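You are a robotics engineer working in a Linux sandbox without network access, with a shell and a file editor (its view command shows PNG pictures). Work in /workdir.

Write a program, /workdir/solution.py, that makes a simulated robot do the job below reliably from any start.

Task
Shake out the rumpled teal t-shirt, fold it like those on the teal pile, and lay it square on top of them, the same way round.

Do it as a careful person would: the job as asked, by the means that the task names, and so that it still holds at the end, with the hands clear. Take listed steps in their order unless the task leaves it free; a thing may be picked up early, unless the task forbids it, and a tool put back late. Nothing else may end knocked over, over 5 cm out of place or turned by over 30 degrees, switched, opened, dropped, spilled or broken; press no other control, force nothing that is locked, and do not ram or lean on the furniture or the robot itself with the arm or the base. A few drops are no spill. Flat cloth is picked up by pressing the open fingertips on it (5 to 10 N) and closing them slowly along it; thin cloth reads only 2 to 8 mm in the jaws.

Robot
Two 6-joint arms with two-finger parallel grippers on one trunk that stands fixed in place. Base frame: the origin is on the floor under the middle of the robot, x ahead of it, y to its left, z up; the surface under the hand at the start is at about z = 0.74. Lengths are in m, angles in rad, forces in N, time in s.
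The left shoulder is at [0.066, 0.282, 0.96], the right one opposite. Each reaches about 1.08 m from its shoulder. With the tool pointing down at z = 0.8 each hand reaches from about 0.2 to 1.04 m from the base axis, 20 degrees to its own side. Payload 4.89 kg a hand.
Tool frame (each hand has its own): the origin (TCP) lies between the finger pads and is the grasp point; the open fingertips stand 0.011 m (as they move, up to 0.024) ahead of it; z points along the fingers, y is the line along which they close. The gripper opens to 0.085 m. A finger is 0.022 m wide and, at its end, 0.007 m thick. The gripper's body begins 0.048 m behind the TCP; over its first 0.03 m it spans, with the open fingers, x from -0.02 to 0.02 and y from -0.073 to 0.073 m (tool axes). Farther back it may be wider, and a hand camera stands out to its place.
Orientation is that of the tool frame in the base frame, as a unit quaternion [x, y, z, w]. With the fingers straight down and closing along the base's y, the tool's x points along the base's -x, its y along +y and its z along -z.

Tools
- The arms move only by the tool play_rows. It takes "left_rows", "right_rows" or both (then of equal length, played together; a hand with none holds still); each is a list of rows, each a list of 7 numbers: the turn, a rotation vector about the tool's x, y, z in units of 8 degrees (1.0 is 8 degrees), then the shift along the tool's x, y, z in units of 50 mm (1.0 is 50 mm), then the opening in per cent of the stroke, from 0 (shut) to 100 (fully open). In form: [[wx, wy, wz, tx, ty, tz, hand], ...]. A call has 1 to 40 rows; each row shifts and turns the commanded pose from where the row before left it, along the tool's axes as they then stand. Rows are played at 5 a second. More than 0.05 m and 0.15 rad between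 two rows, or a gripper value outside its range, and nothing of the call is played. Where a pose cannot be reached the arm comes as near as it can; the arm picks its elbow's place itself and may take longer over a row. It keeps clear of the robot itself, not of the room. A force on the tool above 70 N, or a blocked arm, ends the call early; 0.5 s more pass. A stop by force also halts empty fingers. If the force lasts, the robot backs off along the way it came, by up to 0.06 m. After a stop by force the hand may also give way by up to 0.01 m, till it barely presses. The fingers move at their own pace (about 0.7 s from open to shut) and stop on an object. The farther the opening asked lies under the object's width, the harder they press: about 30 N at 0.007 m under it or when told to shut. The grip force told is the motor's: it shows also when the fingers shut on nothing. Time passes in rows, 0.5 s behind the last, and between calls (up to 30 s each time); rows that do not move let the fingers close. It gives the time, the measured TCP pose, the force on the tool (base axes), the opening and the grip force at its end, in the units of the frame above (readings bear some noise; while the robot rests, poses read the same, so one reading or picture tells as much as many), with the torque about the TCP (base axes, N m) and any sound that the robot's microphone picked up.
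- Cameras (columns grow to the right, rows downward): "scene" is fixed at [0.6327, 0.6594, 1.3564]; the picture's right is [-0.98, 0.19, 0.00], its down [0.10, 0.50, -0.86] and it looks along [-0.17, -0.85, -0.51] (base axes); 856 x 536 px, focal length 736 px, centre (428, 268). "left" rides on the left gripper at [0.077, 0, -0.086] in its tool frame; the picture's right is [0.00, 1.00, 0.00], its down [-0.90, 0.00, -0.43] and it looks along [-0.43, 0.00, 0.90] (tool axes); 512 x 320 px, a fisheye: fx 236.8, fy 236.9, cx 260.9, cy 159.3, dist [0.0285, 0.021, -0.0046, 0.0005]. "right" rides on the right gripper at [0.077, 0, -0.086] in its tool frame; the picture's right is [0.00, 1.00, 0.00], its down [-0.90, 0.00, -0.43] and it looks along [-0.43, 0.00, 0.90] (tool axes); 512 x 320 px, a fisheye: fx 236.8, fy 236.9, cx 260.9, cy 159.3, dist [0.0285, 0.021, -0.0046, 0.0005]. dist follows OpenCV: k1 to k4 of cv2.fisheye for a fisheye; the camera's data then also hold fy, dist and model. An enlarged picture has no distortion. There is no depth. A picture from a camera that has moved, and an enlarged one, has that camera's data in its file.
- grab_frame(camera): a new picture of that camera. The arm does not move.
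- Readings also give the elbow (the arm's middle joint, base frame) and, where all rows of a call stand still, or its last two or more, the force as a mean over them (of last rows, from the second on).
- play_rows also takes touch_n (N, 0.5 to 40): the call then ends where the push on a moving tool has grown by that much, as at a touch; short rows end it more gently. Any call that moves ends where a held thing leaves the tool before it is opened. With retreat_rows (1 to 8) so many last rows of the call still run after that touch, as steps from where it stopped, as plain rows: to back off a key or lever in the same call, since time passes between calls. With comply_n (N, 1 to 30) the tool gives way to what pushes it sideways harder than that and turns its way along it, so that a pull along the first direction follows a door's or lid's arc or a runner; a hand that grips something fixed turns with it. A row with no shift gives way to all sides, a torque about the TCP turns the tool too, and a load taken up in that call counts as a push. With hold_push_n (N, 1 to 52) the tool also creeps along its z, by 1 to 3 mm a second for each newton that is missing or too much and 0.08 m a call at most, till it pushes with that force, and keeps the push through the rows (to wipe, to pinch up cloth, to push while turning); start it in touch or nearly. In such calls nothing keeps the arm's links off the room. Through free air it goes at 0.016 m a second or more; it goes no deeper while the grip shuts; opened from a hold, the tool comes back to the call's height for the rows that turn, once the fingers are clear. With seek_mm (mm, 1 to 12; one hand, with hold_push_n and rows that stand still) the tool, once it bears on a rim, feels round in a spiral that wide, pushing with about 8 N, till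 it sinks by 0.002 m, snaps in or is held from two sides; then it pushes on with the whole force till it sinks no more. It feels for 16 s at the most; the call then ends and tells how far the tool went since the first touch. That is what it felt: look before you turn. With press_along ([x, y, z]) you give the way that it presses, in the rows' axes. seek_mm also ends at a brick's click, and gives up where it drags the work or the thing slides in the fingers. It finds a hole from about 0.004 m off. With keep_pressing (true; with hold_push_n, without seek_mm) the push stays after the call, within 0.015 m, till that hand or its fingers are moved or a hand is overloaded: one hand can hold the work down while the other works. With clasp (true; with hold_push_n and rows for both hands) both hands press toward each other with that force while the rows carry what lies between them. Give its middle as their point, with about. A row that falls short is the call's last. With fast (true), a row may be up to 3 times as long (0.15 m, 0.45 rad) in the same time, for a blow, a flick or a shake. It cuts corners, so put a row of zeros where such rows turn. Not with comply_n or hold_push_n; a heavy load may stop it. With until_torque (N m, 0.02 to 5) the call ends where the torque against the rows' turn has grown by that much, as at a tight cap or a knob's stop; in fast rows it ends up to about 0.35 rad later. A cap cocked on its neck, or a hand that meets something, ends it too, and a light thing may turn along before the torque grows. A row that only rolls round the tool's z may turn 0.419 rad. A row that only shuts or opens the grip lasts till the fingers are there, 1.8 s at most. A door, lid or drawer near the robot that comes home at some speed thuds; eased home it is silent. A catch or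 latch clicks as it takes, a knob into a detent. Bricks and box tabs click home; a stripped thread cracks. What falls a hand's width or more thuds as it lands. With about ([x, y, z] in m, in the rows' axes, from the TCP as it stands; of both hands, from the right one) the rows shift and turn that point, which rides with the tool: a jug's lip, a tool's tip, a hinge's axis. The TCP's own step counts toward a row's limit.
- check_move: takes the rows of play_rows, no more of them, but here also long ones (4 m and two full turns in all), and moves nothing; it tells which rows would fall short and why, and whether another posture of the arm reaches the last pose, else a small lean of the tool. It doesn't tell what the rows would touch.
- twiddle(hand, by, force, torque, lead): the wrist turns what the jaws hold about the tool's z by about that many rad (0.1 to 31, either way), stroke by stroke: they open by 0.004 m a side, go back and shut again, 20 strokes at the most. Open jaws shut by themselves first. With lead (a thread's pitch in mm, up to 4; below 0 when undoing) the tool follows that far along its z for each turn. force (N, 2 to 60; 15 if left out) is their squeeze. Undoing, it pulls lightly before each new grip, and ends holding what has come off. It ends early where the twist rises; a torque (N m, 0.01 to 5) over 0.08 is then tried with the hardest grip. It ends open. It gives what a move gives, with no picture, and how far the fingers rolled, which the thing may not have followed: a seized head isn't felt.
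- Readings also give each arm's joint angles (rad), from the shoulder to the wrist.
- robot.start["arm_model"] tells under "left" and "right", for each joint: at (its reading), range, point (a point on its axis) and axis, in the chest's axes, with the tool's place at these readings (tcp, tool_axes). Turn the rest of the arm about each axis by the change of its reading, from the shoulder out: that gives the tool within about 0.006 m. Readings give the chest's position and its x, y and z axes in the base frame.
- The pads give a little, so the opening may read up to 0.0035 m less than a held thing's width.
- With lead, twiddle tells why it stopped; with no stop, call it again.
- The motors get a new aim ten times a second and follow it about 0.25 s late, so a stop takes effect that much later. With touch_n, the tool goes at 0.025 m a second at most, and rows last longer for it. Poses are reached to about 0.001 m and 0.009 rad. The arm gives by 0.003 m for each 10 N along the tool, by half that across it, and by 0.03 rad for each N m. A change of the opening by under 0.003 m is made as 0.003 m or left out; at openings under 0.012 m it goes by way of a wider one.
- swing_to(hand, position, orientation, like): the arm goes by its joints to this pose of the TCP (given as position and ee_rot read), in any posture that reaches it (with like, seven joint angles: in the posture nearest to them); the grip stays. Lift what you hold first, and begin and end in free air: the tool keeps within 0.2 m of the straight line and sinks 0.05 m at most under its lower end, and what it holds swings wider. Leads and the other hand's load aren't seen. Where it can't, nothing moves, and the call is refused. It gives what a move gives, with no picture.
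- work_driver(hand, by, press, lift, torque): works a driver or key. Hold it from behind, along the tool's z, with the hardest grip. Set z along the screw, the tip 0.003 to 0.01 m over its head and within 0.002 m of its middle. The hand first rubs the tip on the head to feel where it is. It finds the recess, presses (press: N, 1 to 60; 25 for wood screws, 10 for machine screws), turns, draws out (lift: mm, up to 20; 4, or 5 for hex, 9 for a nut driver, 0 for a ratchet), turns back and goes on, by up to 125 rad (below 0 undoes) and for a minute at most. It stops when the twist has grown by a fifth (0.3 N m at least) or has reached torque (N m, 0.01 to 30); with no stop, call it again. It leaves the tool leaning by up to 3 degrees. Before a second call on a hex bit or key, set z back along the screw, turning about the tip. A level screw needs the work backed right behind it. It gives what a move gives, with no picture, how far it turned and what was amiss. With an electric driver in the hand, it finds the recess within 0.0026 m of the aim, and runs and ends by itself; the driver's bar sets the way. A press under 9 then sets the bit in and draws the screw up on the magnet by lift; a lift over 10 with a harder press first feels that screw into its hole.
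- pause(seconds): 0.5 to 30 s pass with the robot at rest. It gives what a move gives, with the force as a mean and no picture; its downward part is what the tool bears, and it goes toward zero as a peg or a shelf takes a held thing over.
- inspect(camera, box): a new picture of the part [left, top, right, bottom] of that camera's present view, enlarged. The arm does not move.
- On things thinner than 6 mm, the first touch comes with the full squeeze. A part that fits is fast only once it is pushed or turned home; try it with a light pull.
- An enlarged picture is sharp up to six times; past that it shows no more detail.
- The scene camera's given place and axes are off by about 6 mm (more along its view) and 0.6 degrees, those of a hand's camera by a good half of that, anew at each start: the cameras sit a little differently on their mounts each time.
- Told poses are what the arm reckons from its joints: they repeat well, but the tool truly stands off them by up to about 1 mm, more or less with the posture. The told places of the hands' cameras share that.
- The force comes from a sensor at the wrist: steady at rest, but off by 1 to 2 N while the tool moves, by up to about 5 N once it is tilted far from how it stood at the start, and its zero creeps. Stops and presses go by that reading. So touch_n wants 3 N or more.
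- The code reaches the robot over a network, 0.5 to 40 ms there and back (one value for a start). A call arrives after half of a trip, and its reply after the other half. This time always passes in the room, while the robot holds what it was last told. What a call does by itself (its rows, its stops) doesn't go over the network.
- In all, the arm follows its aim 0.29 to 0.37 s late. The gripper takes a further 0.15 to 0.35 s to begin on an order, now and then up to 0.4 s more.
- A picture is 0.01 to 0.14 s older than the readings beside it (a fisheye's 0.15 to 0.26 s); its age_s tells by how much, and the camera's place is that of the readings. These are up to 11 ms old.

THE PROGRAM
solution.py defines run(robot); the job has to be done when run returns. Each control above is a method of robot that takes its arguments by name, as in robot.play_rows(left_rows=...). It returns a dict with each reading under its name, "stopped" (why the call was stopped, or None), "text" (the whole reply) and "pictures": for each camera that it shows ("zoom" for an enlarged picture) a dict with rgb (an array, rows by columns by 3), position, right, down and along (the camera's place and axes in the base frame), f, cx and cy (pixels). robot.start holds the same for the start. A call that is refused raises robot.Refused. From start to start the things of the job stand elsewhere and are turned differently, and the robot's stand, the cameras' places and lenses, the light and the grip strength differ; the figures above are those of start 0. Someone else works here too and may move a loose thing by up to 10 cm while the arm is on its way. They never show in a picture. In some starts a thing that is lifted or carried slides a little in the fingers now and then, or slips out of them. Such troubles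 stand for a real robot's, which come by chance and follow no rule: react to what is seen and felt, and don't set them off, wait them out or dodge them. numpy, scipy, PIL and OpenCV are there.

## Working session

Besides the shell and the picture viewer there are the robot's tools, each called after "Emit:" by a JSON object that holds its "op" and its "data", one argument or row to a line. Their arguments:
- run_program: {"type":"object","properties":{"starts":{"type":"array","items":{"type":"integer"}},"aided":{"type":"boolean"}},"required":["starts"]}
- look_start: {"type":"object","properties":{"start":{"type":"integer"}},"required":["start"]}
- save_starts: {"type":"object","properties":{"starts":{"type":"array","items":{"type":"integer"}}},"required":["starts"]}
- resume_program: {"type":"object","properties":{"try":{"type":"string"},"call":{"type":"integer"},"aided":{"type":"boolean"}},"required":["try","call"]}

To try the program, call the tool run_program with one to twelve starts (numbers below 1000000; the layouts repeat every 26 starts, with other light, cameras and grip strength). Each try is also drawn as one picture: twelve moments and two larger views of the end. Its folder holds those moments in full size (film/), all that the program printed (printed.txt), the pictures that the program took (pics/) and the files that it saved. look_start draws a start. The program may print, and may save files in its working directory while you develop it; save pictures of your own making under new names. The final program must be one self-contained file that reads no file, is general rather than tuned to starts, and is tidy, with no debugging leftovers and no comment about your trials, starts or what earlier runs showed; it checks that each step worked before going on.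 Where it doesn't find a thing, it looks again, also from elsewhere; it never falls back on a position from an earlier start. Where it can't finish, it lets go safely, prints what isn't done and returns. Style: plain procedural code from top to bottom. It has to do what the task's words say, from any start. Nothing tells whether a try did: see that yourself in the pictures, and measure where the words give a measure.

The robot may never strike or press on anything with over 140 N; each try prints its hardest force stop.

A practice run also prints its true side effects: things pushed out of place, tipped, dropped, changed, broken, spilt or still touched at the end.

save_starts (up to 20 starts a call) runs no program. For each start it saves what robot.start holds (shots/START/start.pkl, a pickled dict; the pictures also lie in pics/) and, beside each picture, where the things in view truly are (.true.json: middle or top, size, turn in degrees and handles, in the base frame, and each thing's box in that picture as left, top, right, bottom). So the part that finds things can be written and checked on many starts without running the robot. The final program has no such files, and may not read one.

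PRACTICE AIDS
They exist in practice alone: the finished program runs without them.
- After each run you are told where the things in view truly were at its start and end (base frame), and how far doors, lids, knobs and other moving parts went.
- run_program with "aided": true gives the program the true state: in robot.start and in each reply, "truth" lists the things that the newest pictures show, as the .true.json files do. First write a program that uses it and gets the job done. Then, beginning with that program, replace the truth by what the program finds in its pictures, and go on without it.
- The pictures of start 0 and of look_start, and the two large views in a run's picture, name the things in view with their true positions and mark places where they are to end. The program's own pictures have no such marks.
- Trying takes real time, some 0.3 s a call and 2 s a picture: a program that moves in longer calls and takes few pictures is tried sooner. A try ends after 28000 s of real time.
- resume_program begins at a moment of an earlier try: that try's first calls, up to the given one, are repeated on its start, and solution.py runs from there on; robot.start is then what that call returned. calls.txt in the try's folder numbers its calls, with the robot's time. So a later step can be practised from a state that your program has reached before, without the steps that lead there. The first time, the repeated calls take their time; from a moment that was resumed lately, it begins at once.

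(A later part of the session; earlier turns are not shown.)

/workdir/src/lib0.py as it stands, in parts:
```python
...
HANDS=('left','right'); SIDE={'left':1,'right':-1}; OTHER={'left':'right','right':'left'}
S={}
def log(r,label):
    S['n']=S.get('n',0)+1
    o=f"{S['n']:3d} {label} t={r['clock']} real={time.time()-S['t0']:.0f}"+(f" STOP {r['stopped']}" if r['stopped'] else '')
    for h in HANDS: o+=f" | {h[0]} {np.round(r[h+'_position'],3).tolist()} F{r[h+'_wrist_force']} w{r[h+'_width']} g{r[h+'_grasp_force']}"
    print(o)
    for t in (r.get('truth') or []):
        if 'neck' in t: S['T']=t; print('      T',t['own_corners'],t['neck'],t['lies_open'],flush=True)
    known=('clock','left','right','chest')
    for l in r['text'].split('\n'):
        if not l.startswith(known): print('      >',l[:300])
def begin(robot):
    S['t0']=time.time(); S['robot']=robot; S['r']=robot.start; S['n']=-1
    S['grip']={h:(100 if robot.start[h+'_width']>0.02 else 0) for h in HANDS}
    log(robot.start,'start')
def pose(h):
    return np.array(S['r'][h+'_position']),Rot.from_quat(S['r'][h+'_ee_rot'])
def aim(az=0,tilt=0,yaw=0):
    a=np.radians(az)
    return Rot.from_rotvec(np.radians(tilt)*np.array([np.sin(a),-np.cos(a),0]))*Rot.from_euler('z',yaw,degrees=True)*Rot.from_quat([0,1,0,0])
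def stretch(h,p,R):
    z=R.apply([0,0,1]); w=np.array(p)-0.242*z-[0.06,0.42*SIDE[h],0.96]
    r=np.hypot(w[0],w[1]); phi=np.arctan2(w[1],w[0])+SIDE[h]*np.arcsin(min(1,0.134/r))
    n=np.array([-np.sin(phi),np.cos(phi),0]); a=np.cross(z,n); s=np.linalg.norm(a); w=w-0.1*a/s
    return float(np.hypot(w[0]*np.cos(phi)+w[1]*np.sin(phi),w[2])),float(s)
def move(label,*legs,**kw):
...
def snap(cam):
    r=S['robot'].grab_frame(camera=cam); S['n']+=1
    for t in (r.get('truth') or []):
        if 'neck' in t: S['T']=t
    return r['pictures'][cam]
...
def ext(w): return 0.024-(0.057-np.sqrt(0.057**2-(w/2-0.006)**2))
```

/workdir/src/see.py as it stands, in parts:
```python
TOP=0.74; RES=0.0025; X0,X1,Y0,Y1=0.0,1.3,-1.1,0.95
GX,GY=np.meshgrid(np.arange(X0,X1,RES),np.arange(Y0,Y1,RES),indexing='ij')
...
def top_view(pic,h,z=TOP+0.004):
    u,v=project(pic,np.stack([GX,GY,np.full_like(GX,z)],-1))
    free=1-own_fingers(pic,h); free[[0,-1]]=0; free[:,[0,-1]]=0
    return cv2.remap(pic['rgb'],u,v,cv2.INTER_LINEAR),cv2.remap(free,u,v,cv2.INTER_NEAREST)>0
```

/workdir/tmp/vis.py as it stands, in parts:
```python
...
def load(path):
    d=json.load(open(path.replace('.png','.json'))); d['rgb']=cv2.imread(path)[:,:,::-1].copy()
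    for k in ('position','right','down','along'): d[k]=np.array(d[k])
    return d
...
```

View /workdir/tmp/m1.png

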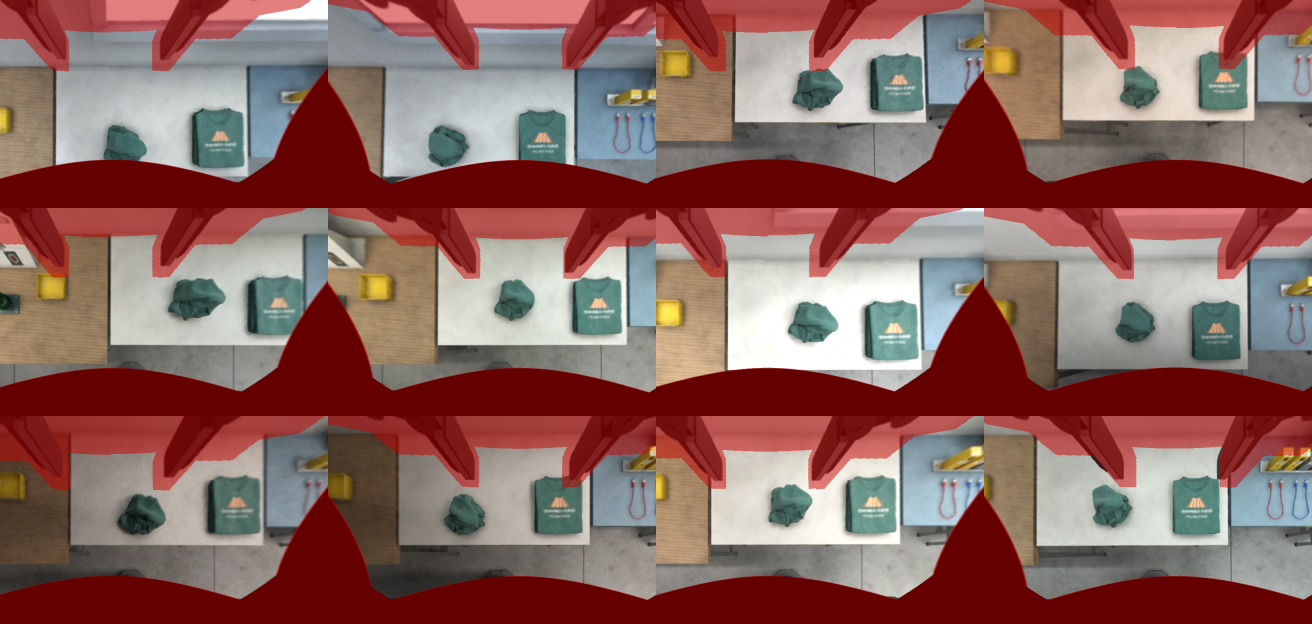

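```bash
cd /workdir; python3 - <<'E'
s=open('src/lib0.py').read()
a=s.index('def log('); b=s.index('def begin(')
s=s[:a]+'''def say(*a):
    with open('log.txt','a') as f: print(*a,file=f)
def dump(name,**d):
    pickle.dump(dict(d,r={k:v for k,v in S['r'].items() if k not in('pictures','arm_model')},T=S.get('T'),W=dict(W)),open(f"{S['n']:03d}_{name}.pkl",'wb'))
def log(r,label):
    S['n']=S.get('n',0)+1
    o=f"{S['n']:3d} {label} t={r['clock']} R{time.time()-S['t0']:.0f}"+(f" STOP {r['stopped'][:90]}" if r['stopped'] else '')
    for h in HANDS: o+=f" | {h[0]} {np.round(r[h+'_position'],3).tolist()} F{r[h+'_wrist_force']} w{r[h+'_width']} g{r[h+'_grasp_force']}"
    say(o)
    for t in (r.get('truth') or []):
        if 'neck' in t: S['T']=t; say('      T',t['own_corners'],t['neck'],t['lies_open'])
    known=('clock','left_','right_','chest','left joints','right joints','stopped in')
    for l in r['text'].split('\\n'):
        if not l.startswith(known): say('      >',l[:300])
'''+s[b:]
s=s.replace("S={}\n","S={}; W={}\n")
open('src/lib0.py','w').write(s)
E
cat >> src/see.py <<'E'
def cell(xy): return int(round((xy[0]-X0)/RES)),int(round((xy[1]-Y0)/RES))
def spot(ij): return np.asarray(ij,float)*RES+[X0,Y0]
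def unit(v): return np.asarray(v,float)/(np.linalg.norm(v)+1e-12)
def disc(r): return cv2.getStructuringElement(cv2.MORPH_ELLIPSE,(2*int(round(r/RES))+1,)*2)
def classify(img,ok):
    f=cv2.blur(img,(3,3)).astype(np.float32)+3
    zone=ok&(GX>0.5)&(GX<0.85)&(np.abs(GY-W.get('mid',0))<0.45)
    v=f[zone] if zone.sum()>500 else f[ok]
    b=v.min(1); white=np.median(v[b>=np.percentile(b,80)],0)
    r,g,b=np.moveaxis(f/white,-1,0)
    green=(g-r)/(g+r)
    teal=ok&(green>0.11)&(b<1.12*g)
    bare=ok&~teal&(r+g+b>1.3)
    return teal,bare,np.stack([r,g,b],-1)
def views(hands=HANDS):
    out=[]; pics={}
    for h in hands:
        pics[h]=snap(h); img,ok=top_view(pics[h],h); out.append((*classify(img,ok),ok))
    dump('look',pics=pics)
    return out
def blobs(m,least):
    m=cv2.morphologyEx(np.uint8(m),cv2.MORPH_OPEN,np.ones((3,3),np.uint8))
    cs,_=cv2.findContours(cv2.morphologyEx(m,cv2.MORPH_CLOSE,disc(0.005)),cv2.RETR_EXTERNAL,cv2.CHAIN_APPROX_NONE)
    return [cv2.drawContours(np.zeros_like(m),[c],0,1,-1) for c in sorted(cs,key=cv2.contourArea,reverse=True) if cv2.contourArea(c)*RES**2>least]
def merged(vs):
    return np.any([v[0] for v in vs],0)&~np.any([v[1] for v in vs],0)
def outline(m):
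    return spot(max(cv2.findContours(m,cv2.RETR_EXTERNAL,cv2.CHAIN_APPROX_NONE)[0],key=len)[:,0,::-1])
def step_at(profile,lo,hi):
    p=np.nan_to_num(np.convolve(profile,[1,1,1,1,0,-1,-1,-1,-1],'same'))
    return lo+int(np.argmax(p[lo:hi]))
def survey(vs):
    parts=blobs(merged(vs),0.015)
    printed=np.any([v[3]&(v[2][...,0]>1.35*v[2][...,2])&(v[2][...,0]>0.6) for v in vs],0)
    pile=max(parts,key=lambda m:(printed&(m>0)).sum())
    o=outline(pile); lo,hi=o.min(0),o.max(0)
    W['pile']=(lo,hi)
    rgb=np.ma.mean(np.ma.array([v[2] for v in vs],mask=[np.repeat((~v[3]|v[0])[...,None],3,-1) for v in vs]),0)
    (i0,j0),(i1,j1)=cell(lo),cell((hi[0],hi[1]+0.7))
    W['near']=spot((step_at(np.ma.median(rgb[:,j0:j1,1],1).filled(np.nan),max(5,i0-80),i0),0))[0]
    W['left']=spot((0,step_at(-np.ma.median(rgb[i0:i1,:,2],0).filled(np.nan),j1-40,min(j1+160,GX.shape[1]-5))))[1]
    W['right']=hi[1]; W['mid']=(W['left']+W['right'])/2; W['far']=W['near']+0.7
def shirt_mask(vs):
    lo,hi=W['pile']
    zone=(GX>W['near']-0.06)&(GX<W['far']+0.02)&(GY<W['left']+0.2)&(GY>lo[1])
    zone&=~((GX>lo[0]-0.02)&(GX<hi[0]+0.03)&(GY<hi[1]+0.012))
    parts=blobs(merged(vs)&zone,0.003)
    return parts[0] if parts else None
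def inward(m,p,r=0.05):
    q=spot(np.argwhere(m)); q=q[np.linalg.norm(q-p,axis=1)<r]
    return unit(q.mean(0)-p)
E
cat > src/act.py <<'E'
def at(xy,z): return np.array([xy[0],xy[1],z])
def bearing(h,xy): return np.degrees(np.arctan2(xy[1]-0.42*SIDE[h],xy[0]-0.06))
def fits(h,p,R,most=0.80):
    d,s=stretch(h,p,R); return 0.2<d<most and s>0.35
def pinch_pose(h,xy,d,give=60):
    y0=(np.degrees(np.arctan2(d[1],d[0]))-bearing(h,xy))%180-90+bearing(h,xy)
    tries=sorted((abs(e)+0.8*abs(t)+0.1*abs(y0+e+f-bearing(h,xy)),y0+e+f,t) for e in range(-give,give+1,10) for t in range(-40,41,5) for f in (-180,0,180) if abs(y0+e+f-bearing(h,xy))<115 and t<=35)
    for _,yaw,t in tries:
        R=aim(yaw,t,yaw)
        if fits(h,at(xy,TOP+0.02),R) and fits(h,at(xy,TOP+0.09),R,0.812): return R
def air_pose(h,p,yaw=0,least=0):
    b=bearing(h,p)
    for t in list(range(least,101,5))+list(range(-5,-41,-5)):
        R=aim(b,t,yaw)
        if fits(h,p,R,0.79): return R
def held(h): return S['r'][h+'_width']>0.0012 and S['grip'][h]==0
def pinch(spots,wide=70,depth=0.012):
    xy={h:p+depth*d for h,(p,d) in spots.items()}; R={h:pinch_pose(h,xy[h],spots[h][1]) for h in spots}
    say('pinch',{h:(np.round(xy[h],3),np.round(R[h].as_euler('zyx',degrees=True))) for h in xy})
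    def leg(g,lift,w,**kw):
        o={}
        for h in xy:
            z=R[h].apply([0,0,1]); o[h]=(at(xy[h],TOP+lift+0.011*np.hypot(z[0],z[1])*0.6)-z*ext(0.085*w/100),R[h],g)
        return dict(o,**kw)
    move('above',leg(wide,0.07,wide),fast=True)
    move('pinch',leg(wide,0.012,wide,n=2),leg(wide,0.0005,wide,n=2),leg(wide*0.75,0.0002,wide),leg(wide*0.5,0.0005,wide*0.9),leg(wide*0.25,0.0005,wide*0.7),leg(0,0.0005,wide*0.45),leg(0,0.001,0,n=2))
    return all(held(h) for h in xy)
def look_pose(h,y=None,x=None):
    p=np.array([x or min(W['near']+0.2,0.6),W['mid']+0.22*SIDE[h] if y is None else y,1.32])
    for t in range(-10,40,2):
        R=aim(0,t); c=p+R.apply([0.077,0,-0.086])
        if fits(h,p,R) and c[0]+(c[2]-TOP)*np.tan(np.radians(t-11))>W['near']-0.09: break
    return p,R,100
def look():
    move('look',{h:look_pose(h) for h in HANDS},fast=True)
    return shirt_mask(views())
def let_go(hands):
    move('open',{h:(pose(h)[0]+[0,0,0.002],None,75) for h in hands},{h:(pose(h)[0]+[0,0,0.006],None,75) for h in hands}|{'n':3},{h:(pose(h)[0]+[0,0,0.08],None,100) for h in hands}|{'n':2})
def hang_and_trail(h,drop=False):
    o=OTHER[h]; s=SIDE[h]; x=max(W['near']+0.17,0.5); y=W['mid']-0.2*s
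    while air_pose(h,(x,y,1.58),least=60) is None: y+=0.02*s
    R=air_pose(h,(x,y,1.58),yaw=bearing(h,(x,y)),least=60); top=np.array([x,y,1.58]); p=pose(h)[0]
    away=np.array([0.45,W['mid']-0.55*s,1.15])
    if drop:
        move('lift',{h:(at(p,1.12),None,0)},{o:(None,None,100),h:(at(p,1.2),None,0),'n':3},fast=True)
    move('hang',{h:(at(pose(h)[0],max(1.0,pose(h)[0][2])),None,0),o:(away,aim(),100)},{h:(top,R,0)},
         *[{h:(top+[0,0,d],None,0)} for d in (-0.12,-0.12,0,0,0)],fast=True)
    dump('hang')
    end=np.array([x,y+0.58*s,1.03]); b=bearing(h,end)
    move('trail',{h:(end,aim(b-20*s,40,b),0),o:(away,aim(),100),'step':0.085},{o:look_pose(o,y-0.1*s)},fast=True)
    while True:
        m=shirt_mask(views([o])); c=outline(m); end=pose(h)[0]
        tip=c[np.argmin(c[:,1]*s)]; run=np.linalg.norm(tip-end[:2])
        if run>0.36 or end[2]<0.9: break
        move('lower',{h:(end+[0,0.13*s,-0.14],None,0)})
    size=run+0.65*(end[2]-TOP); say('tip',tip,'run',run,'size',size)
    return tip,inward(m,tip),size
def spread(span,drop,way=1):
    x0=max(W['near']+0.02,0.36); z=TOP+drop+0.05
    def leg(x,z,least=0,**kw):
        o={}
        for h in HANDS:
            p=np.array([x,W['mid']+SIDE[h]*span/2,z]); o[h]=(p,air_pose(h,p,least=least),0)
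        return dict(o,**kw)
    x1=min(x0+drop+0.06,W['far']-0.08,0.98)
    move('raise',{h:(at(pose(h)[0],max(pose(h)[0][2],0.95)),None,0) for h in HANDS},leg(x0+0.1,z,30),fast=True)
    move('shake',*[leg(x0+0.1+dx,z+dz,30) for dx,dz in ((0.12,0.03),(0.12,0.03),(0,0),(0,0),(0.12,0.03),(0.12,0.03),(0,0),(-0.1,0),(-0.1,0),(-0.1,0))],fast=True)
    snap('scene'); dump('hung')
    move('lay',leg(x1-0.05,TOP+0.08,step=0.07),leg(x1,TOP+0.035,n=2),fast=True)
    ends={h:pose(h)[0][:2] for h in HANDS}; dump('laid')
    let_go(HANDS)
    return ends
E
cat > src/e3.py <<'E'
def run(robot):
    begin(robot)
    move('survey',{h:([0.5,0.25*SIDE[h],1.3],aim(0,-10),100) for h in HANDS},fast=True)
    vs=views(); survey(vs); say(W)
    m=shirt_mask(vs); c=outline(m); mid=spot(np.argwhere(m).mean(0))
    k=np.argmax(np.linalg.norm(c-mid,axis=1)-0.3*(c[:,0]-mid[0])); h='left' if c[k,1]>W['mid']-0.05 else 'right'
    if not pinch({h:(c[k],inward(m,c[k]))},depth=0.02): return
    for i in range(4):
        tip,d,size=hang_and_trail(h,i>0); h=OTHER[h]
        if not pinch({h:(tip,d)}): say('missed'); return
        if size>0.66: break
    ends=spread(min(size-0.05,0.74),0.48)
    m=look(); c=outline(m); a,b=ends['left'],ends['right']; n=unit([(a-b)[1],-(a-b)[0]])
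    far=c[np.argmax(np.abs((c-a)@n))]; h=min(HANDS,key=lambda h:np.linalg.norm(ends[h]-far))
    e=c[np.argmax(c@unit(ends[h]-spot(np.argwhere(m).mean(0))))]
    if not pinch({h:(e,inward(m,e)),OTHER[h]:(far,inward(m,far))}): say('missed'); return
    spread(np.linalg.norm(e-far)-0.03,0.66)
    look()
    for h in HANDS: robot.inspect(camera=h,box=[100,0,420,200])
E
cat src/lib0.py src/see.py src/act.py src/e3.py > solution.py
cat > tmp/t1.py <<'E'
import pickle,sys
exec(open('src/lib0.py').read()); exec(open('src/see.py').read()); exec(open('src/act.py').read())
for s in (6,22,10,17,14,3,1,13,19,20,25,9):
    P=pickle.load(open(f'runs/006_start{s}/look.pkl','rb')); W.clear()
    S['r']={'left_position':[.52,.25,1.32],'right_position':[.52,-.25,1.32],'left_ee_rot':[0,1,0,0],'right_ee_rot':[0,1,0,0],'left_width':.085,'right_width':.085}
    t=time.time(); vs=[]
    for h in HANDS:
        img,ok=top_view(P[h],h); vs.append((*classify(img,ok),ok))
    survey(vs); m=shirt_mask(vs); c=outline(m); mid=spot(np.argwhere(m).mean(0))
    k=np.argmax(np.linalg.norm(c-mid,axis=1)-0.3*(c[:,0]-mid[0])); h='left' if c[k,1]>W['mid']-0.05 else 'right'
    R=pinch_pose(h,c[k],inward(m,c[k]))
    print(s,{k:np.round(v,3).tolist() for k,v in W.items()},mid.round(3),c[k].round(3),h,R.as_euler('zyx',degrees=True).round(),round(time.time()-t,2),[look_pose(h)[1].as_euler('zyx',degrees=True).round()[1] for h in HANDS])
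E
python3 tmp/t1.py
```

```text
6 {'pile': [[0.512, -0.592], [0.87, -0.305]], 'near': 0.442, 'left': 0.55, 'right': -0.305, 'mid': 0.122, 'far': 1.142} [0.662 0.072] [0.572 0.167] left [ 137.    0. -180.] 0.16 [np.float64(-2.0), np.float64(-2.0)]
22 {'pile': [[0.51, -0.883], [0.86, -0.6]], 'near': 0.442, 'left': 0.26, 'right': -0.6, 'mid': -0.17, 'far': 1.142} [ 0.724 -0.224] [ 0.6   -0.203] left [-80.   0. 180.] 0.12 [np.float64(4.0), np.float64(-2.0)]
10 {'pile': [[0.562, -0.65], [0.918, -0.348]], 'near': 0.492, 'left': 0.507, 'right': -0.348, 'mid': 0.08, 'far': 1.192} [0.67  0.087] [0.56  0.127] left [-77.   0. 180.] 0.11 [np.float64(2.0), np.float64(2.0)]
17 {'pile': [[0.618, -0.695], [0.958, -0.395]], 'near': 0.538, 'left': 0.455, 'right': -0.395, 'mid': 0.03, 'far': 1.237} [ 0.742 -0.025] [ 0.62 -0.01] left [-86.   0. 180.] 0.12 [np.float64(6.0), np.float64(6.0)]
14 {'pile': [[0.35, -0.65], [0.71, -0.358]], 'near': 0.288, 'left': 0.498, 'right': -0.358, 'mid': 0.07, 'far': 0.988} [ 0.577 -0.001] [0.46  0.022] left [-76.   0. 180.] 0.11 [np.float64(-6.0), np.float64(-6.0)]
3 {'pile': [[0.565, -0.545], [0.915, -0.238]], 'near': 0.492, 'left': 0.605, 'right': -0.238, 'mid': 0.184, 'far': 1.192} [0.727 0.144] [0.638 0.238] left [ 136.    0. -180.] 0.12 [np.float64(2.0), np.float64(6.0)]
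1 {'pile': [[0.565, -0.648], [0.918, -0.35]], 'near': 0.495, 'left': 0.485, 'right': -0.35, 'mid': 0.067, 'far': 1.195} [0.786 0.079] [0.675 0.167] left [ 130.    0. -180.] 0.12 [np.float64(2.0), np.float64(2.0)]
13 {'pile': [[0.362, -0.743], [0.715, -0.445]], 'near': 0.162, 'left': 0.408, 'right': -0.445, 'mid': -0.019, 'far': 0.862} [ 0.536 -0.065] [0.44  0.025] left [ 139.    0. -180.] 0.11 [np.float64(-6.0), np.float64(-6.0)]
19 {'pile': [[0.408, -0.643], [0.753, -0.345]], 'near': 0.342, 'left': 0.502, 'right': -0.345, 'mid': 0.079, 'far': 1.042} [0.645 0.021] [0.552 0.113] left [137.   0. 180.] 0.12 [np.float64(-6.0), np.float64(-6.0)]
20 {'pile': [[0.505, -0.69], [0.858, -0.393]], 'near': 0.438, 'left': 0.452, 'right': -0.393, 'mid': 0.03, 'far': 1.138} [ 0.716 -0.037] [0.622 0.062] left [ 135.    0. -180.] 0.12 [np.float64(-4.0), np.float64(-4.0)]
25 {'pile': [[0.505, -0.598], [0.86, -0.305]], 'near': 0.438, 'left': 0.555, 'right': -0.305, 'mid': 0.125, 'far': 1.138} [0.692 0.146] [0.58  0.185] left [-74.   0. 180.] 0.11 [np.float64(-4.0), np.float64(0.0)]
9 {'pile': [[0.252, -0.568], [0.608, -0.253]], 'near': 0.168, 'left': 0.597, 'right': -0.253, 'mid': 0.172, 'far': 0.867} [0.38  0.196] [0.295 0.3  ] left [150. -17. 170.] 0.12 [np.float64(-6.0), np.float64(-6.0)]
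```

```bash
cd /workdir; sed -i 's/max(5,i0-80),i0/max(5,i0-56),i0/' src/see.py; cat src/lib0.py src/see.py src/act.py src/e3.py > solution.py
```

```text
(no output)
```

Emit:
{"op": "run_program", "data": {
  "starts": [6,22,17,9,13,3],
  "aided": true
}}

```text
start 6: the program ran to its end; ended at 58 s after 30 calls; force stops 0; side effects: none; picture: runs/007_start6/film.png
truly, at the start (base frame, m): teal t-shirt middle [0.651, 0.057, 0.785], its own corners (two of the hem, then the upper outer ends) [[0.651, 0.045, 0.795], [0.732, 0.086, 0.741], [0.676, 0.047, 0.741], [0.623, 0.179, 0.741]], the middle of its top edge [0.647, 0.095, 0.744], 13% lying open; folded teal t-shirt middle [0.691, -0.434, 0.769], turned -89.0 degrees; folded teal t-shirt middle [0.708, -0.429, 0.749], turned -91.0 degrees
truly, at the end (base frame, m): teal t-shirt middle [0.749, 0.144, 0.746], its own corners (two of the hem, then the upper outer ends) [[0.696, -0.008, 0.742], [1.043, -0.066, 0.749], [0.987, 0.349, 0.754], [0.432, 0.177, 0.661]], the middle of its top edge [0.656, 0.421, 0.742], 71% lying open

start 22: the program ran to its end; ended at 76 s after 38 calls; force stops 0; side effects: none; picture: runs/007_start22/film.png
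truly, at the start (base frame, m): teal t-shirt middle [0.704, -0.235, 0.785], its own corners (two of the hem, then the upper outer ends) [[0.702, -0.247, 0.795], [0.789, -0.222, 0.741], [0.727, -0.249, 0.741], [0.699, -0.11, 0.741]], the middle of its top edge [0.707, -0.197, 0.744], 13% lying open; folded teal t-shirt middle [0.691, -0.734, 0.769], turned -89.0 degrees; folded teal t-shirt middle [0.708, -0.729, 0.749], turned -91.0 degrees
truly, at the end (base frame, m): teal t-shirt middle [0.695, -0.196, 0.745], its own corners (two of the hem, then the upper outer ends) [[0.996, 0.013, 0.75], [0.971, -0.39, 0.756], [0.654, -0.346, 0.741], [0.505, 0.049, 0.741]], the middle of its top edge [0.429, -0.25, 0.691], 74% lying open

start 17: the program ran to its end; ended at 52 s after 30 calls; force stops 0; side effects: none; picture: runs/007_start17/film.png
truly, at the start (base frame, m): teal t-shirt middle [0.723, -0.039, 0.785], its own corners (two of the hem, then the upper outer ends) [[0.723, -0.051, 0.795], [0.808, -0.021, 0.741], [0.747, -0.052, 0.741], [0.712, 0.086, 0.741]], the middle of its top edge [0.725, -0.001, 0.744], 13% lying open
truly, at the end (base frame, m): teal t-shirt middle [0.792, 0.071, 0.747], its own corners (two of the hem, then the upper outer ends) [[0.823, -0.079, 0.742], [1.046, -0.189, 0.757], [1.007, 0.245, 0.745], [0.547, 0.131, 0.626]], the middle of its top edge [0.738, 0.346, 0.742], 56% lying open

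start 9: the program ran to its end; ended at 72 s after 36 calls; force stops 0; side effects: none; picture: runs/007_start9/film.png
truly, at the start (base frame, m): teal t-shirt middle [0.38, 0.178, 0.785], its own corners (two of the hem, then the upper outer ends) [[0.38, 0.166, 0.795], [0.463, 0.203, 0.741], [0.405, 0.167, 0.741], [0.358, 0.302, 0.741]], the middle of its top edge [0.378, 0.217, 0.744], 13% lying open
truly, at the end (base frame, m): teal t-shirt middle [0.642, 0.113, 0.749], its own corners (two of the hem, then the upper outer ends) [[0.744, 0.446, 0.76], [0.587, 0.464, 0.742], [0.367, -0.035, 0.747], [0.709, -0.06, 0.768]], the middle of its top edge [0.617, -0.19, 0.745], 58% lying open

start 13: the program ran to its end; ended at 64 s after 36 calls; force stops 2, the hardest at 116 N; side effects: none; picture: runs/007_start13/film.png
truly, at the start (base frame, m): teal t-shirt middle [0.525, -0.085, 0.785], its own corners (two of the hem, then the upper outer ends) [[0.528, -0.097, 0.795], [0.602, -0.045, 0.741], [0.551, -0.091, 0.741], [0.482, 0.033, 0.741]], the middle of its top edge [0.517, -0.047, 0.744], 13% lying open; folded teal t-shirt middle [0.541, -0.584, 0.769], turned -89.0 degrees; folded teal t-shirt middle [0.558, -0.579, 0.749], turned -91.0 degrees
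truly, at the end (base frame, m): teal t-shirt middle [0.695, -0.066, 0.747], its own corners (two of the hem, then the upper outer ends) [[0.926, 0.223, 0.755], [0.661, 0.222, 0.741], [0.345, -0.175, 0.746], [0.909, -0.227, 0.758]], the middle of its top edge [0.63, -0.273, 0.753], 73% lying open

start 3: the program ran to its end; ended at 64 s after 36 calls; force stops 0; side effects: none; picture: runs/007_start3/film.png
truly, at the start (base frame, m): teal t-shirt middle [0.716, 0.117, 0.785], its own corners (two of the hem, then the upper outer ends) [[0.717, 0.105, 0.795], [0.797, 0.148, 0.741], [0.741, 0.108, 0.741], [0.686, 0.239, 0.741]], the middle of its top edge [0.711, 0.156, 0.744], 13% lying open
truly, at the end (base frame, m): teal t-shirt middle [0.814, 0.205, 0.753], its own corners (two of the hem, then the upper outer ends) [[0.823, 0.043, 0.742], [0.968, -0.051, 0.742], [0.989, 0.43, 0.762], [0.575, 0.191, 0.741]], the middle of its top edge [0.745, 0.444, 0.742], 48% lying open
```

```bash
cd /workdir; cat > tmp/sheet.py <<'E'
import pickle,sys,glob,os
exec(open('src/lib0.py').read()); exec(open('src/see.py').read())
def tile(f,scale=0.8,marks=True):
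    d=pickle.load(open(f,'rb')); S['r']=d['r']; w=d['W']
    if 'mid' not in w: return None
    acc=0;n=0
    for h,p in d['pics'].items():
        img,ok=top_view(p,h); c=np.exp(-((GY-p['position'][1])/0.2)**2*0.5)+1e-6; wt=ok*c**3; acc=acc+img*wt[...,None]; n=n+wt
    im=np.uint8(acc/(n[...,None]+1e-30)).copy()
    im=np.uint8(np.clip(255*(im/np.percentile(im[im>0],90)*0.9)**0.75,0,255))
    if d['T'] and marks:
        for k,q in enumerate(d['T']['own_corners']+[d['T']['neck']]):
            cv2.circle(im,cell(q)[::-1],4,[(255,0,0),(255,120,0),(0,0,255),(0,160,255),(255,0,255)][k],-1 if q[2]<0.78 else 1)
    i0,j0=cell((w['near']-0.1,w['mid']-0.5)); im=im[max(i0,0):i0+320,j0:j0+400][::-1,::-1]
    o=np.zeros((320,400,3),np.uint8); o[-im.shape[0]:,-im.shape[1]:]=im
    o=cv2.resize(o,None,fx=scale,fy=scale,interpolation=cv2.INTER_AREA); cv2.putText(o,f.split('/')[-2][9:]+':'+f.split('/')[-1][:3],(2,14),0,0.5,(255,0,0),1)
    return o
if __name__=='__main__':
    run=sys.argv[1]; sl=eval('np.s_['+sys.argv[2]+']'); scale=float(sys.argv[3]); rows=[]
    for d in sorted(glob.glob(f'runs/{run}_start*')):
        if len(sys.argv)>4 and d.split('start')[1] not in sys.argv[4:]: continue
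        rows.append([t for t in (tile(f,scale) for f in sorted(glob.glob(d+'/*_look.pkl'))[sl]) if t is not None])
    n=max(map(len,rows)); z=[t for r in rows for t in r][0]*0
    cv2.imwrite('tmp/m1.png',np.vstack([np.hstack(r+[z]*(n-len(r))) for r in rows])[:,:,::-1])
E
python3 tmp/sheet.py 007 -4: 0.8; cut -c1-210 runs/007_start6/log.txt | grep -v '^      T' | sed -e 's/, /,/g'
```

```text
  0 start t=0.0 R0 | l [0.596,0.434,1.023] F[0.0,0.0,0.0] w0.0852 g0.1 | r [0.592,-0.198,1.108] F[0.0,0.0,0.0] w0.0852 g0.0
  1 survey[3] t=1.3 R2 | l [0.499,0.25,1.299] F[0.6,-0.9,-0.2] w0.0852 g0.1 | r [0.5,-0.25,1.299] F[-0.5,1.2,-0.6] w0.0852 g0.0
{'pile': (array([ 0.5025,-0.6325]),array([ 0.86  ,-0.3125])),'near': np.float64(0.435),'left': np.float64(0.55),'right': np.float64(-0.3125000000000001),'mid': np.float64(0.11874999999999997),'far': np.
pinch {'left': (array([0.578,0.15 ]),array([ 140.,   0.,-180.]))}
  4 above[4] t=3.3 R8 | l [0.571,0.148,0.829] F[0.5,0.0,0.6] w0.0592 g0.0 | r [0.5,-0.251,1.3] F[0.4,0.1,-1.0] w0.0852 g0.1
  5 pinch[10] t=11.1 R124 | l [0.58,0.149,0.77] F[1.8,-1.0,12.2] w0.0064 g22.2 | r [0.5,-0.25,1.3] F[0.1,0.5,-1.2] w0.0852 g0.1
  6 hang[12] t=14.4 R178 | l [0.611,-0.082,1.574] F[0.2,-1.1,-0.6] w0.0052 g38.0 | r [0.45,-0.432,1.15] F[0.2,-0.3,-0.7] w0.0852 g0.0
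  7 trail[13] t=17.9 R219 | l [0.608,0.499,1.029] F[-0.2,-1.2,0.0] w0.0052 g37.6 | r [0.602,-0.18,1.319] F[-0.3,0.3,-0.8] w0.0852 g0.0
tip [ 0.6475 -0.005 ] run 0.5052464151283016 size 0.6930964151283016
pinch {'right': (array([0.65 ,0.007]),array([-170.,   0., 180.]))}
  9 above[4] t=19.6 R237 | l [0.608,0.499,1.029] F[0.2,0.0,-0.3] w0.0052 g38.0 | r [0.648,0.006,0.83] F[0.6,-0.3,-0.2] w0.0592 g0.1
 10 pinch[10] t=23.1 R279 | l [0.608,0.498,1.029] F[-0.3,-0.4,-0.6] w0.0052 g37.9 | r [0.651,0.008,0.767] F[0.4,1.3,6.4] w0.004 g37.6
 11 raise[5] t=25.7 R318 | l [0.555,0.44,1.269] F[0.1,-1.2,-0.6] w0.0052 g38.0 | r [0.555,-0.2,1.269] F[-0.3,1.1,-0.3] w0.004 g37.6
 12 shake[10] t=29.4 R362 | l [0.454,0.44,1.272] F[-0.4,-1.0,-0.8] w0.0052 g37.5 | r [0.455,-0.203,1.269] F[-1.1,0.9,-0.2] w0.004 g38.0
 14 lay[12] t=32.6 R400 | l [0.982,0.438,0.777] F[-0.5,-1.8,1.6] w0.0056 g37.8 | r [0.979,-0.2,0.775] F[-0.7,0.5,0.1] w0.0036 g37.4
 15 open[6] t=35.5 R416 | l [0.983,0.438,0.857] F[0.3,0.2,0.1] w0.0852 g0.1 | r [0.979,-0.199,0.856] F[-0.3,0.0,-0.2] w0.0848 g0.1
 16 look[5] t=37.5 R419 | l [0.6,0.337,1.32] F[0.3,-0.7,0.5] w0.0852 g0.0 | r [0.599,-0.1,1.319] F[0.5,-0.3,-0.7] w0.0848 g0.1
pinch {'right': (array([ 0.994,-0.202]),array([ 148.,  13.,-172.])),'left': (array([0.577,0.031]),array([-105.,   0., 180.]))}
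 19 above[5] t=39.5 R424 | l [0.575,0.032,0.828] F[0.3,-0.3,1.0] w0.0601 g0.1 | r [0.989,-0.204,0.828] F[0.0,0.4,-0.8] w0.0601 g0.1
 20 pinch[10] t=43.0 R455 | l [0.577,0.03,0.766] F[1.9,-0.2,3.6] w0.0036 g12.0 | r [0.989,-0.204,0.768] F[-0.1,1.3,4.4] w0.0044 g8.4
 21 raise[7] t=46.2 R492 | l [0.56,0.351,1.449] F[-0.5,-1.1,-0.7] w0.0036 g11.7 | r [0.557,-0.11,1.448] F[-0.8,0.7,-0.2] w0.0044 g7.3
 22 shake[10] t=50.2 R533 | l [0.453,0.352,1.45] F[0.3,-1.2,-0.5] w0.0036 g12.9 | r [0.456,-0.114,1.45] F[-0.9,0.7,-0.2] w0.0044 g7.3
 24 lay[14] t=53.9 R565 | l [0.979,0.351,0.775] F[0.3,-0.4,-0.1] w0.0036 g12.4 | r [0.978,-0.115,0.773] F[-0.8,0.1,1.2] w0.0044 g7.7
 25 open[6] t=55.8 R578 | l [0.979,0.352,0.855] F[0.3,-0.6,0.0] w0.0848 g0.1 | r [0.978,-0.115,0.853] F[0.1,0.1,0.2] w0.0848 g0.1
 26 look[5] t=57.5 R580 | l [0.601,0.338,1.32] F[0.5,0.1,-0.3] w0.0848 g0.0 | r [0.598,-0.098,1.321] F[-0.9,0.3,-0.8] w0.0848 g0.1
```

View /workdir/tmp/m1.png

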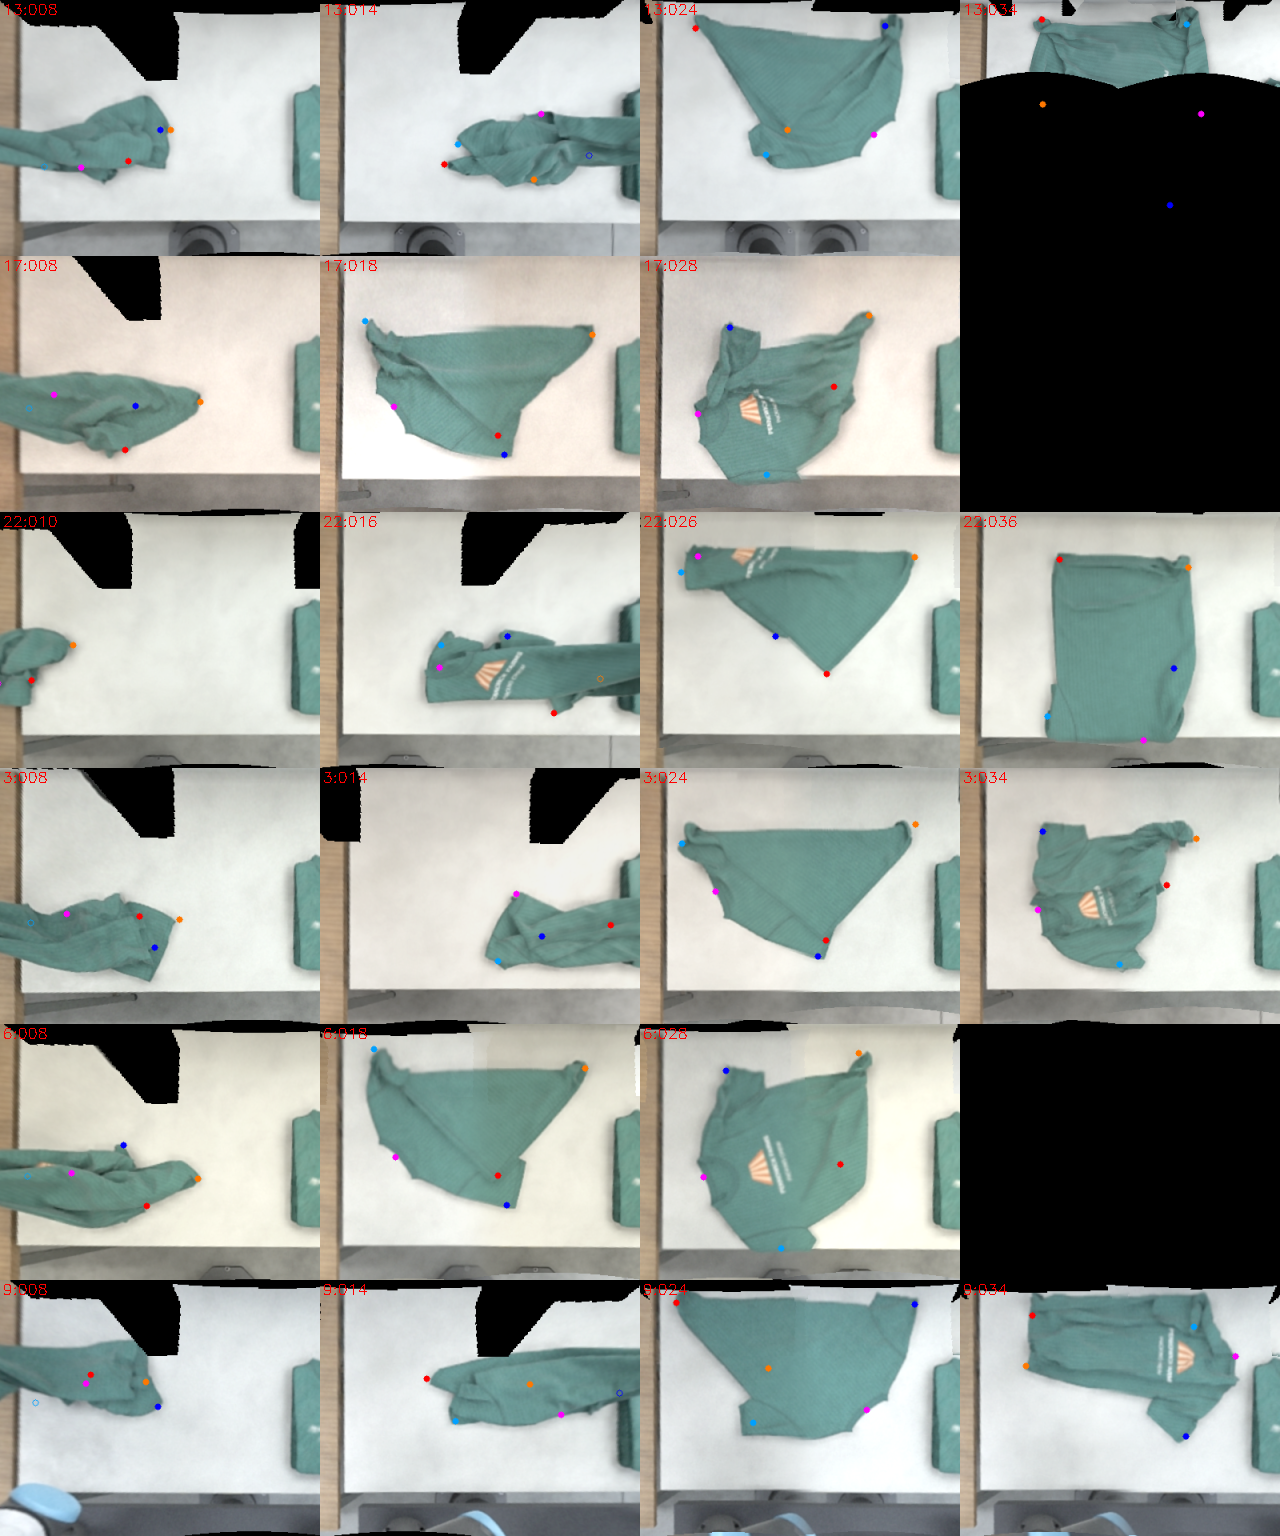

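```bash
cd /workdir; grep -v '^      T' runs/007_start13/log.txt | sed -e 's/, /,/g' | cut -c1-290 | tail -11; for s in 6 22 17 9 13 3; do echo == $s; grep -A1 ' hang' runs/007_start$s/log.txt | grep ' T' | sed -e 's/, /,/g'; grep '^tip' runs/007_start$s/log.txt; grep -E '^ +[0-9]+ pinch' runs/007_start$s/log.txt | awk '{print $3}' | tr '\n' ' ' ; echo; done
```

```text
      > stops so far: 1,the hardest at 70 N
 27 raise[7] t=54.6 R586 | l [0.463,0.239,1.444] F[0.7,0.8,1.3] w0.0029 g22.9 | r [0.464,-0.274,1.448] F[-0.3,1.5,-0.3] w0.004 g7.8
      > stops so far: 1,the hardest at 70 N
 28 shake[10] t=58.1 R610 | l [0.358,0.238,1.451] F[1.6,0.9,1.6] w0.0029 g22.8 | r [0.359,-0.274,1.45] F[-0.1,1.1,-0.6] w0.004 g7.9
      > stops so far: 1,the hardest at 70 N
 30 lay[14] t=61.6 R642 | l [0.904,0.236,0.774] F[-1.4,-0.3,2.4] w0.0029 g23.3 | r [0.905,-0.272,0.774] F[-0.1,0.9,0.0] w0.004 g8.1
      > stops so far: 1,the hardest at 70 N
 31 open[6] t=63.4 R654 | l [0.906,0.237,0.853] F[-0.1,-0.6,-0.1] w0.0847 g0.0 | r [0.901,-0.274,0.837] F[-4.4,-1.0,-29.2] w0.0851 g0.0
      > stops so far: 1,the hardest at 70 N
 32 look[5] t=64.3 R660 STOP stopped in row 2 (right hand): the force on the tool passed its limit at 116 N (the readin | l [0.888,0.24,0.862] F[0.9,1.4,0.2] w0.0847 g0.2 | r [0.887,-0.27,0.854] F[-3.2,0.8,-0.3] w0.0851 g0.0
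      > stops so far: 2,the hardest at 116 N
== 6
      T [[0.616,-0.055,1.063],[0.563,-0.06,0.874],[0.573,-0.152,0.981],[0.652,-0.094,1.619]] [0.613,-0.167,1.29] 0.08
tip [ 0.6475 -0.005 ] run 0.5052464151283016 size 0.6930964151283016
t=11.1 t=23.1 t=43.0 
== 22
      T [[0.689,-0.262,1.213],[0.69,-0.38,1.101],[0.595,-0.289,1.484],[0.606,-0.217,1.422]] [0.602,-0.305,1.436] 0.08
      T [[0.536,0.029,1.156],[0.625,0.03,1.572],[0.72,0.086,1.076],[0.703,-0.047,0.837]] [0.692,0.069,0.923] 0.09
tip [0.7275 0.105 ] run 0.38479264545986325 size 0.48014764545986327
tip [ 0.6475 -0.0075] run 0.5456530857605406 size 0.7321380857605406
t=11.1 t=26.1 t=42.7 t=61.6 
== 17
      T [[0.707,-0.066,1.08],[0.672,-0.259,0.877],[0.772,-0.216,0.988],[0.73,-0.158,1.618]] [0.776,-0.262,1.328] 0.1
tip [ 0.785 -0.095] run 0.5292578388649524 size 0.7176928388649524
t=7.1 t=19.3 t=38.3 
== 9
      T [[0.555,-0.095,1.203],[0.609,-0.115,0.971],[0.483,-0.112,0.983],[0.494,-0.016,1.412]] [0.53,-0.068,1.224] 0.09
      T [[0.565,0.334,0.821],[0.579,0.268,1.063],[0.511,0.332,1.569],[0.42,0.335,0.9]] [0.546,0.253,1.235] 0.07
tip [0.47 0.17] run 0.3839815750788051 size 0.5730665750788051
tip [0.5425 0.3225] run 0.5930640184668093 size 0.7816290184668093
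t=10.6 t=22.7 t=37.2 t=57.4 
== 13
      T [[0.447,-0.295,1.104],[0.602,-0.232,0.882],[0.501,-0.28,0.966],[0.48,-0.224,1.528]] [0.475,-0.298,1.283] 0.09
      T [[0.501,0.142,0.85],[0.443,0.09,1.104],[0.476,0.207,1.57],[0.567,0.148,0.907]] [0.451,0.26,1.225] 0.08
tip [ 0.515 -0.045] run 0.40890989227456964 size 0.5981248922745696
tip [0.475  0.0775] run 0.4751634034729526 size 0.6634684034729527
t=7.5 t=19.3 t=32.6 t=51.5 
== 3
      T [[0.638,-0.114,1.053],[0.72,0.092,0.852],[0.648,-0.016,0.955],[0.7,-0.03,1.608]] [0.662,-0.12,1.285] 0.13
      T [[0.772,0.211,1.16],[0.685,0.207,1.594],[0.664,0.236,1.079],[0.638,0.143,0.849]] [0.756,0.269,0.94] 0.08
tip [0.705 0.145] run 0.42763715928342805 size 0.6164621592834281
tip [0.6075 0.17  ] run 0.5623602048509477 size 0.7498202048509477
t=6.8 t=18.9 t=33.1 t=50.4 
```

View /workdir/runs/007_start13/film.png

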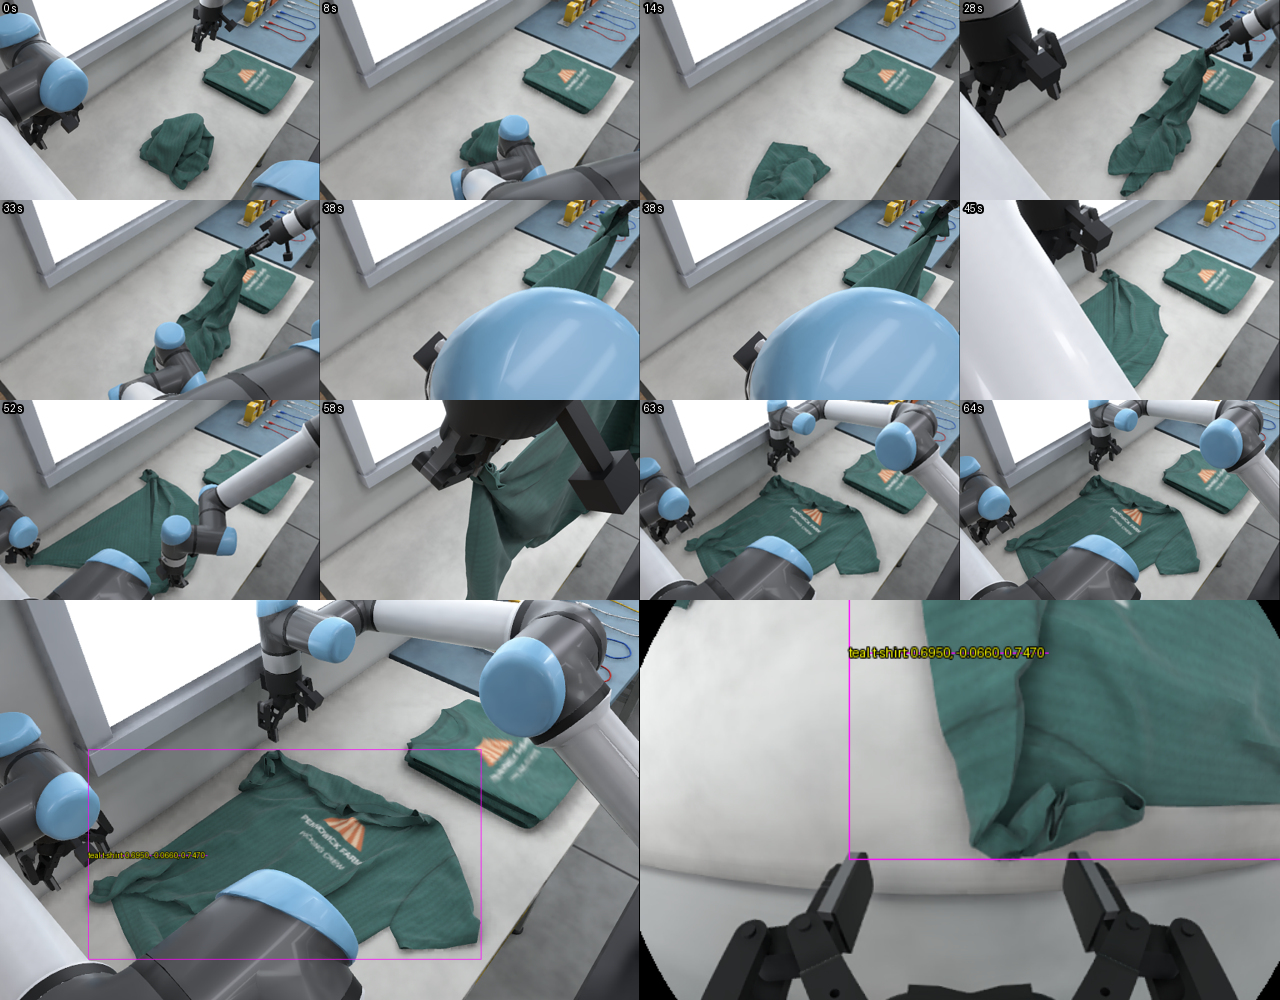

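```bash
cd /workdir; python3 - <<'E'
import sys; sys.argv=['x']
src=open('tmp/sheet.py').read().split("if __name__")[0]; exec(src)
fs=['runs/007_start6/018_look.pkl','runs/007_start9/024_look.pkl','runs/007_start6/028_look.pkl','runs/007_start22/036_look.pkl']
ts=[cv2.resize(tile(f,1.0),None,fx=1.6,fy=1.6,interpolation=cv2.INTER_CUBIC) for f in fs]
cv2.imwrite('tmp/m1.png',np.vstack([np.hstack(ts[:2]),np.hstack(ts[2:])])[:,:,::-1])
import glob
for f in sorted(glob.glob('runs/007*/*look.pkl')):
    d=pickle.load(open(f,'rb')); T=d['T']
    if T['lies_open']>0.4:
        q=np.array(T['own_corners']+[T['neck']]); D=lambda i,j:round(float(np.linalg.norm(q[i]-q[j])),3)
        print(f[9:],T['lies_open'],'hem',D(0,1),'span',D(2,3),'sl-neck',D(2,4),D(3,4),'h-neck',D(0,4),D(1,4),'0-2,0-3,1-2,1-3',D(0,2),D(0,3),D(1,2),D(1,3))
E
```

```text
start13/024_look.pkl 0.58 hem 0.428 span 0.549 sl-neck 0.344 0.342 h-neck 0.648 0.271 0-2,0-3,1-2,1-3 0.592 0.451 0.448 0.102
start13/034_look.pkl 0.73 hem 0.265 span 0.567 sl-neck 0.301 0.283 h-neck 0.578 0.496 0-2,0-3,1-2,1-3 0.705 0.451 0.507 0.513
start17/018_look.pkl 0.55 hem 0.432 span 0.601 sl-neck 0.376 0.281 h-neck 0.337 0.661 0-2,0-3,1-2,1-3 0.064 0.546 0.466 0.71
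start17/028_look.pkl 0.56 hem 0.249 span 0.489 sl-neck 0.287 0.31 h-neck 0.433 0.618 0-2,0-3,1-2,1-3 0.373 0.366 0.436 0.607
start22/026_look.pkl 0.49 hem 0.456 span 0.356 sl-neck 0.349 0.074 h-neck 0.546 0.676 0-2,0-3,1-2,1-3 0.199 0.555 0.5 0.731
start22/036_look.pkl 0.74 hem 0.404 span 0.422 sl-neck 0.25 0.313 h-neck 0.628 0.564 0-2,0-3,1-2,1-3 0.496 0.492 0.32 0.64
start3/024_look.pkl 0.54 hem 0.456 span 0.553 sl-neck 0.379 0.183 h-neck 0.378 0.659 0-2,0-3,1-2,1-3 0.056 0.543 0.511 0.732
start3/034_look.pkl 0.48 hem 0.173 span 0.478 sl-neck 0.245 0.305 h-neck 0.409 0.543 0-2,0-3,1-2,1-3 0.422 0.289 0.482 0.462
start6/018_look.pkl 0.58 hem 0.434 span 0.64 sl-neck 0.378 0.344 h-neck 0.324 0.654 0-2,0-3,1-2,1-3 0.096 0.554 0.495 0.663
start6/028_look.pkl 0.71 hem 0.352 span 0.588 sl-neck 0.339 0.341 h-neck 0.431 0.622 0-2,0-3,1-2,1-3 0.461 0.332 0.419 0.663
start9/024_look.pkl 0.69 hem 0.354 span 0.626 sl-neck 0.362 0.356 h-neck 0.683 0.333 0-2,0-3,1-2,1-3 0.746 0.446 0.498 0.178
start9/034_look.pkl 0.58 hem 0.159 span 0.344 sl-neck 0.294 0.161 h-neck 0.649 0.655 0-2,0-3,1-2,1-3 0.611 0.507 0.545 0.539
```

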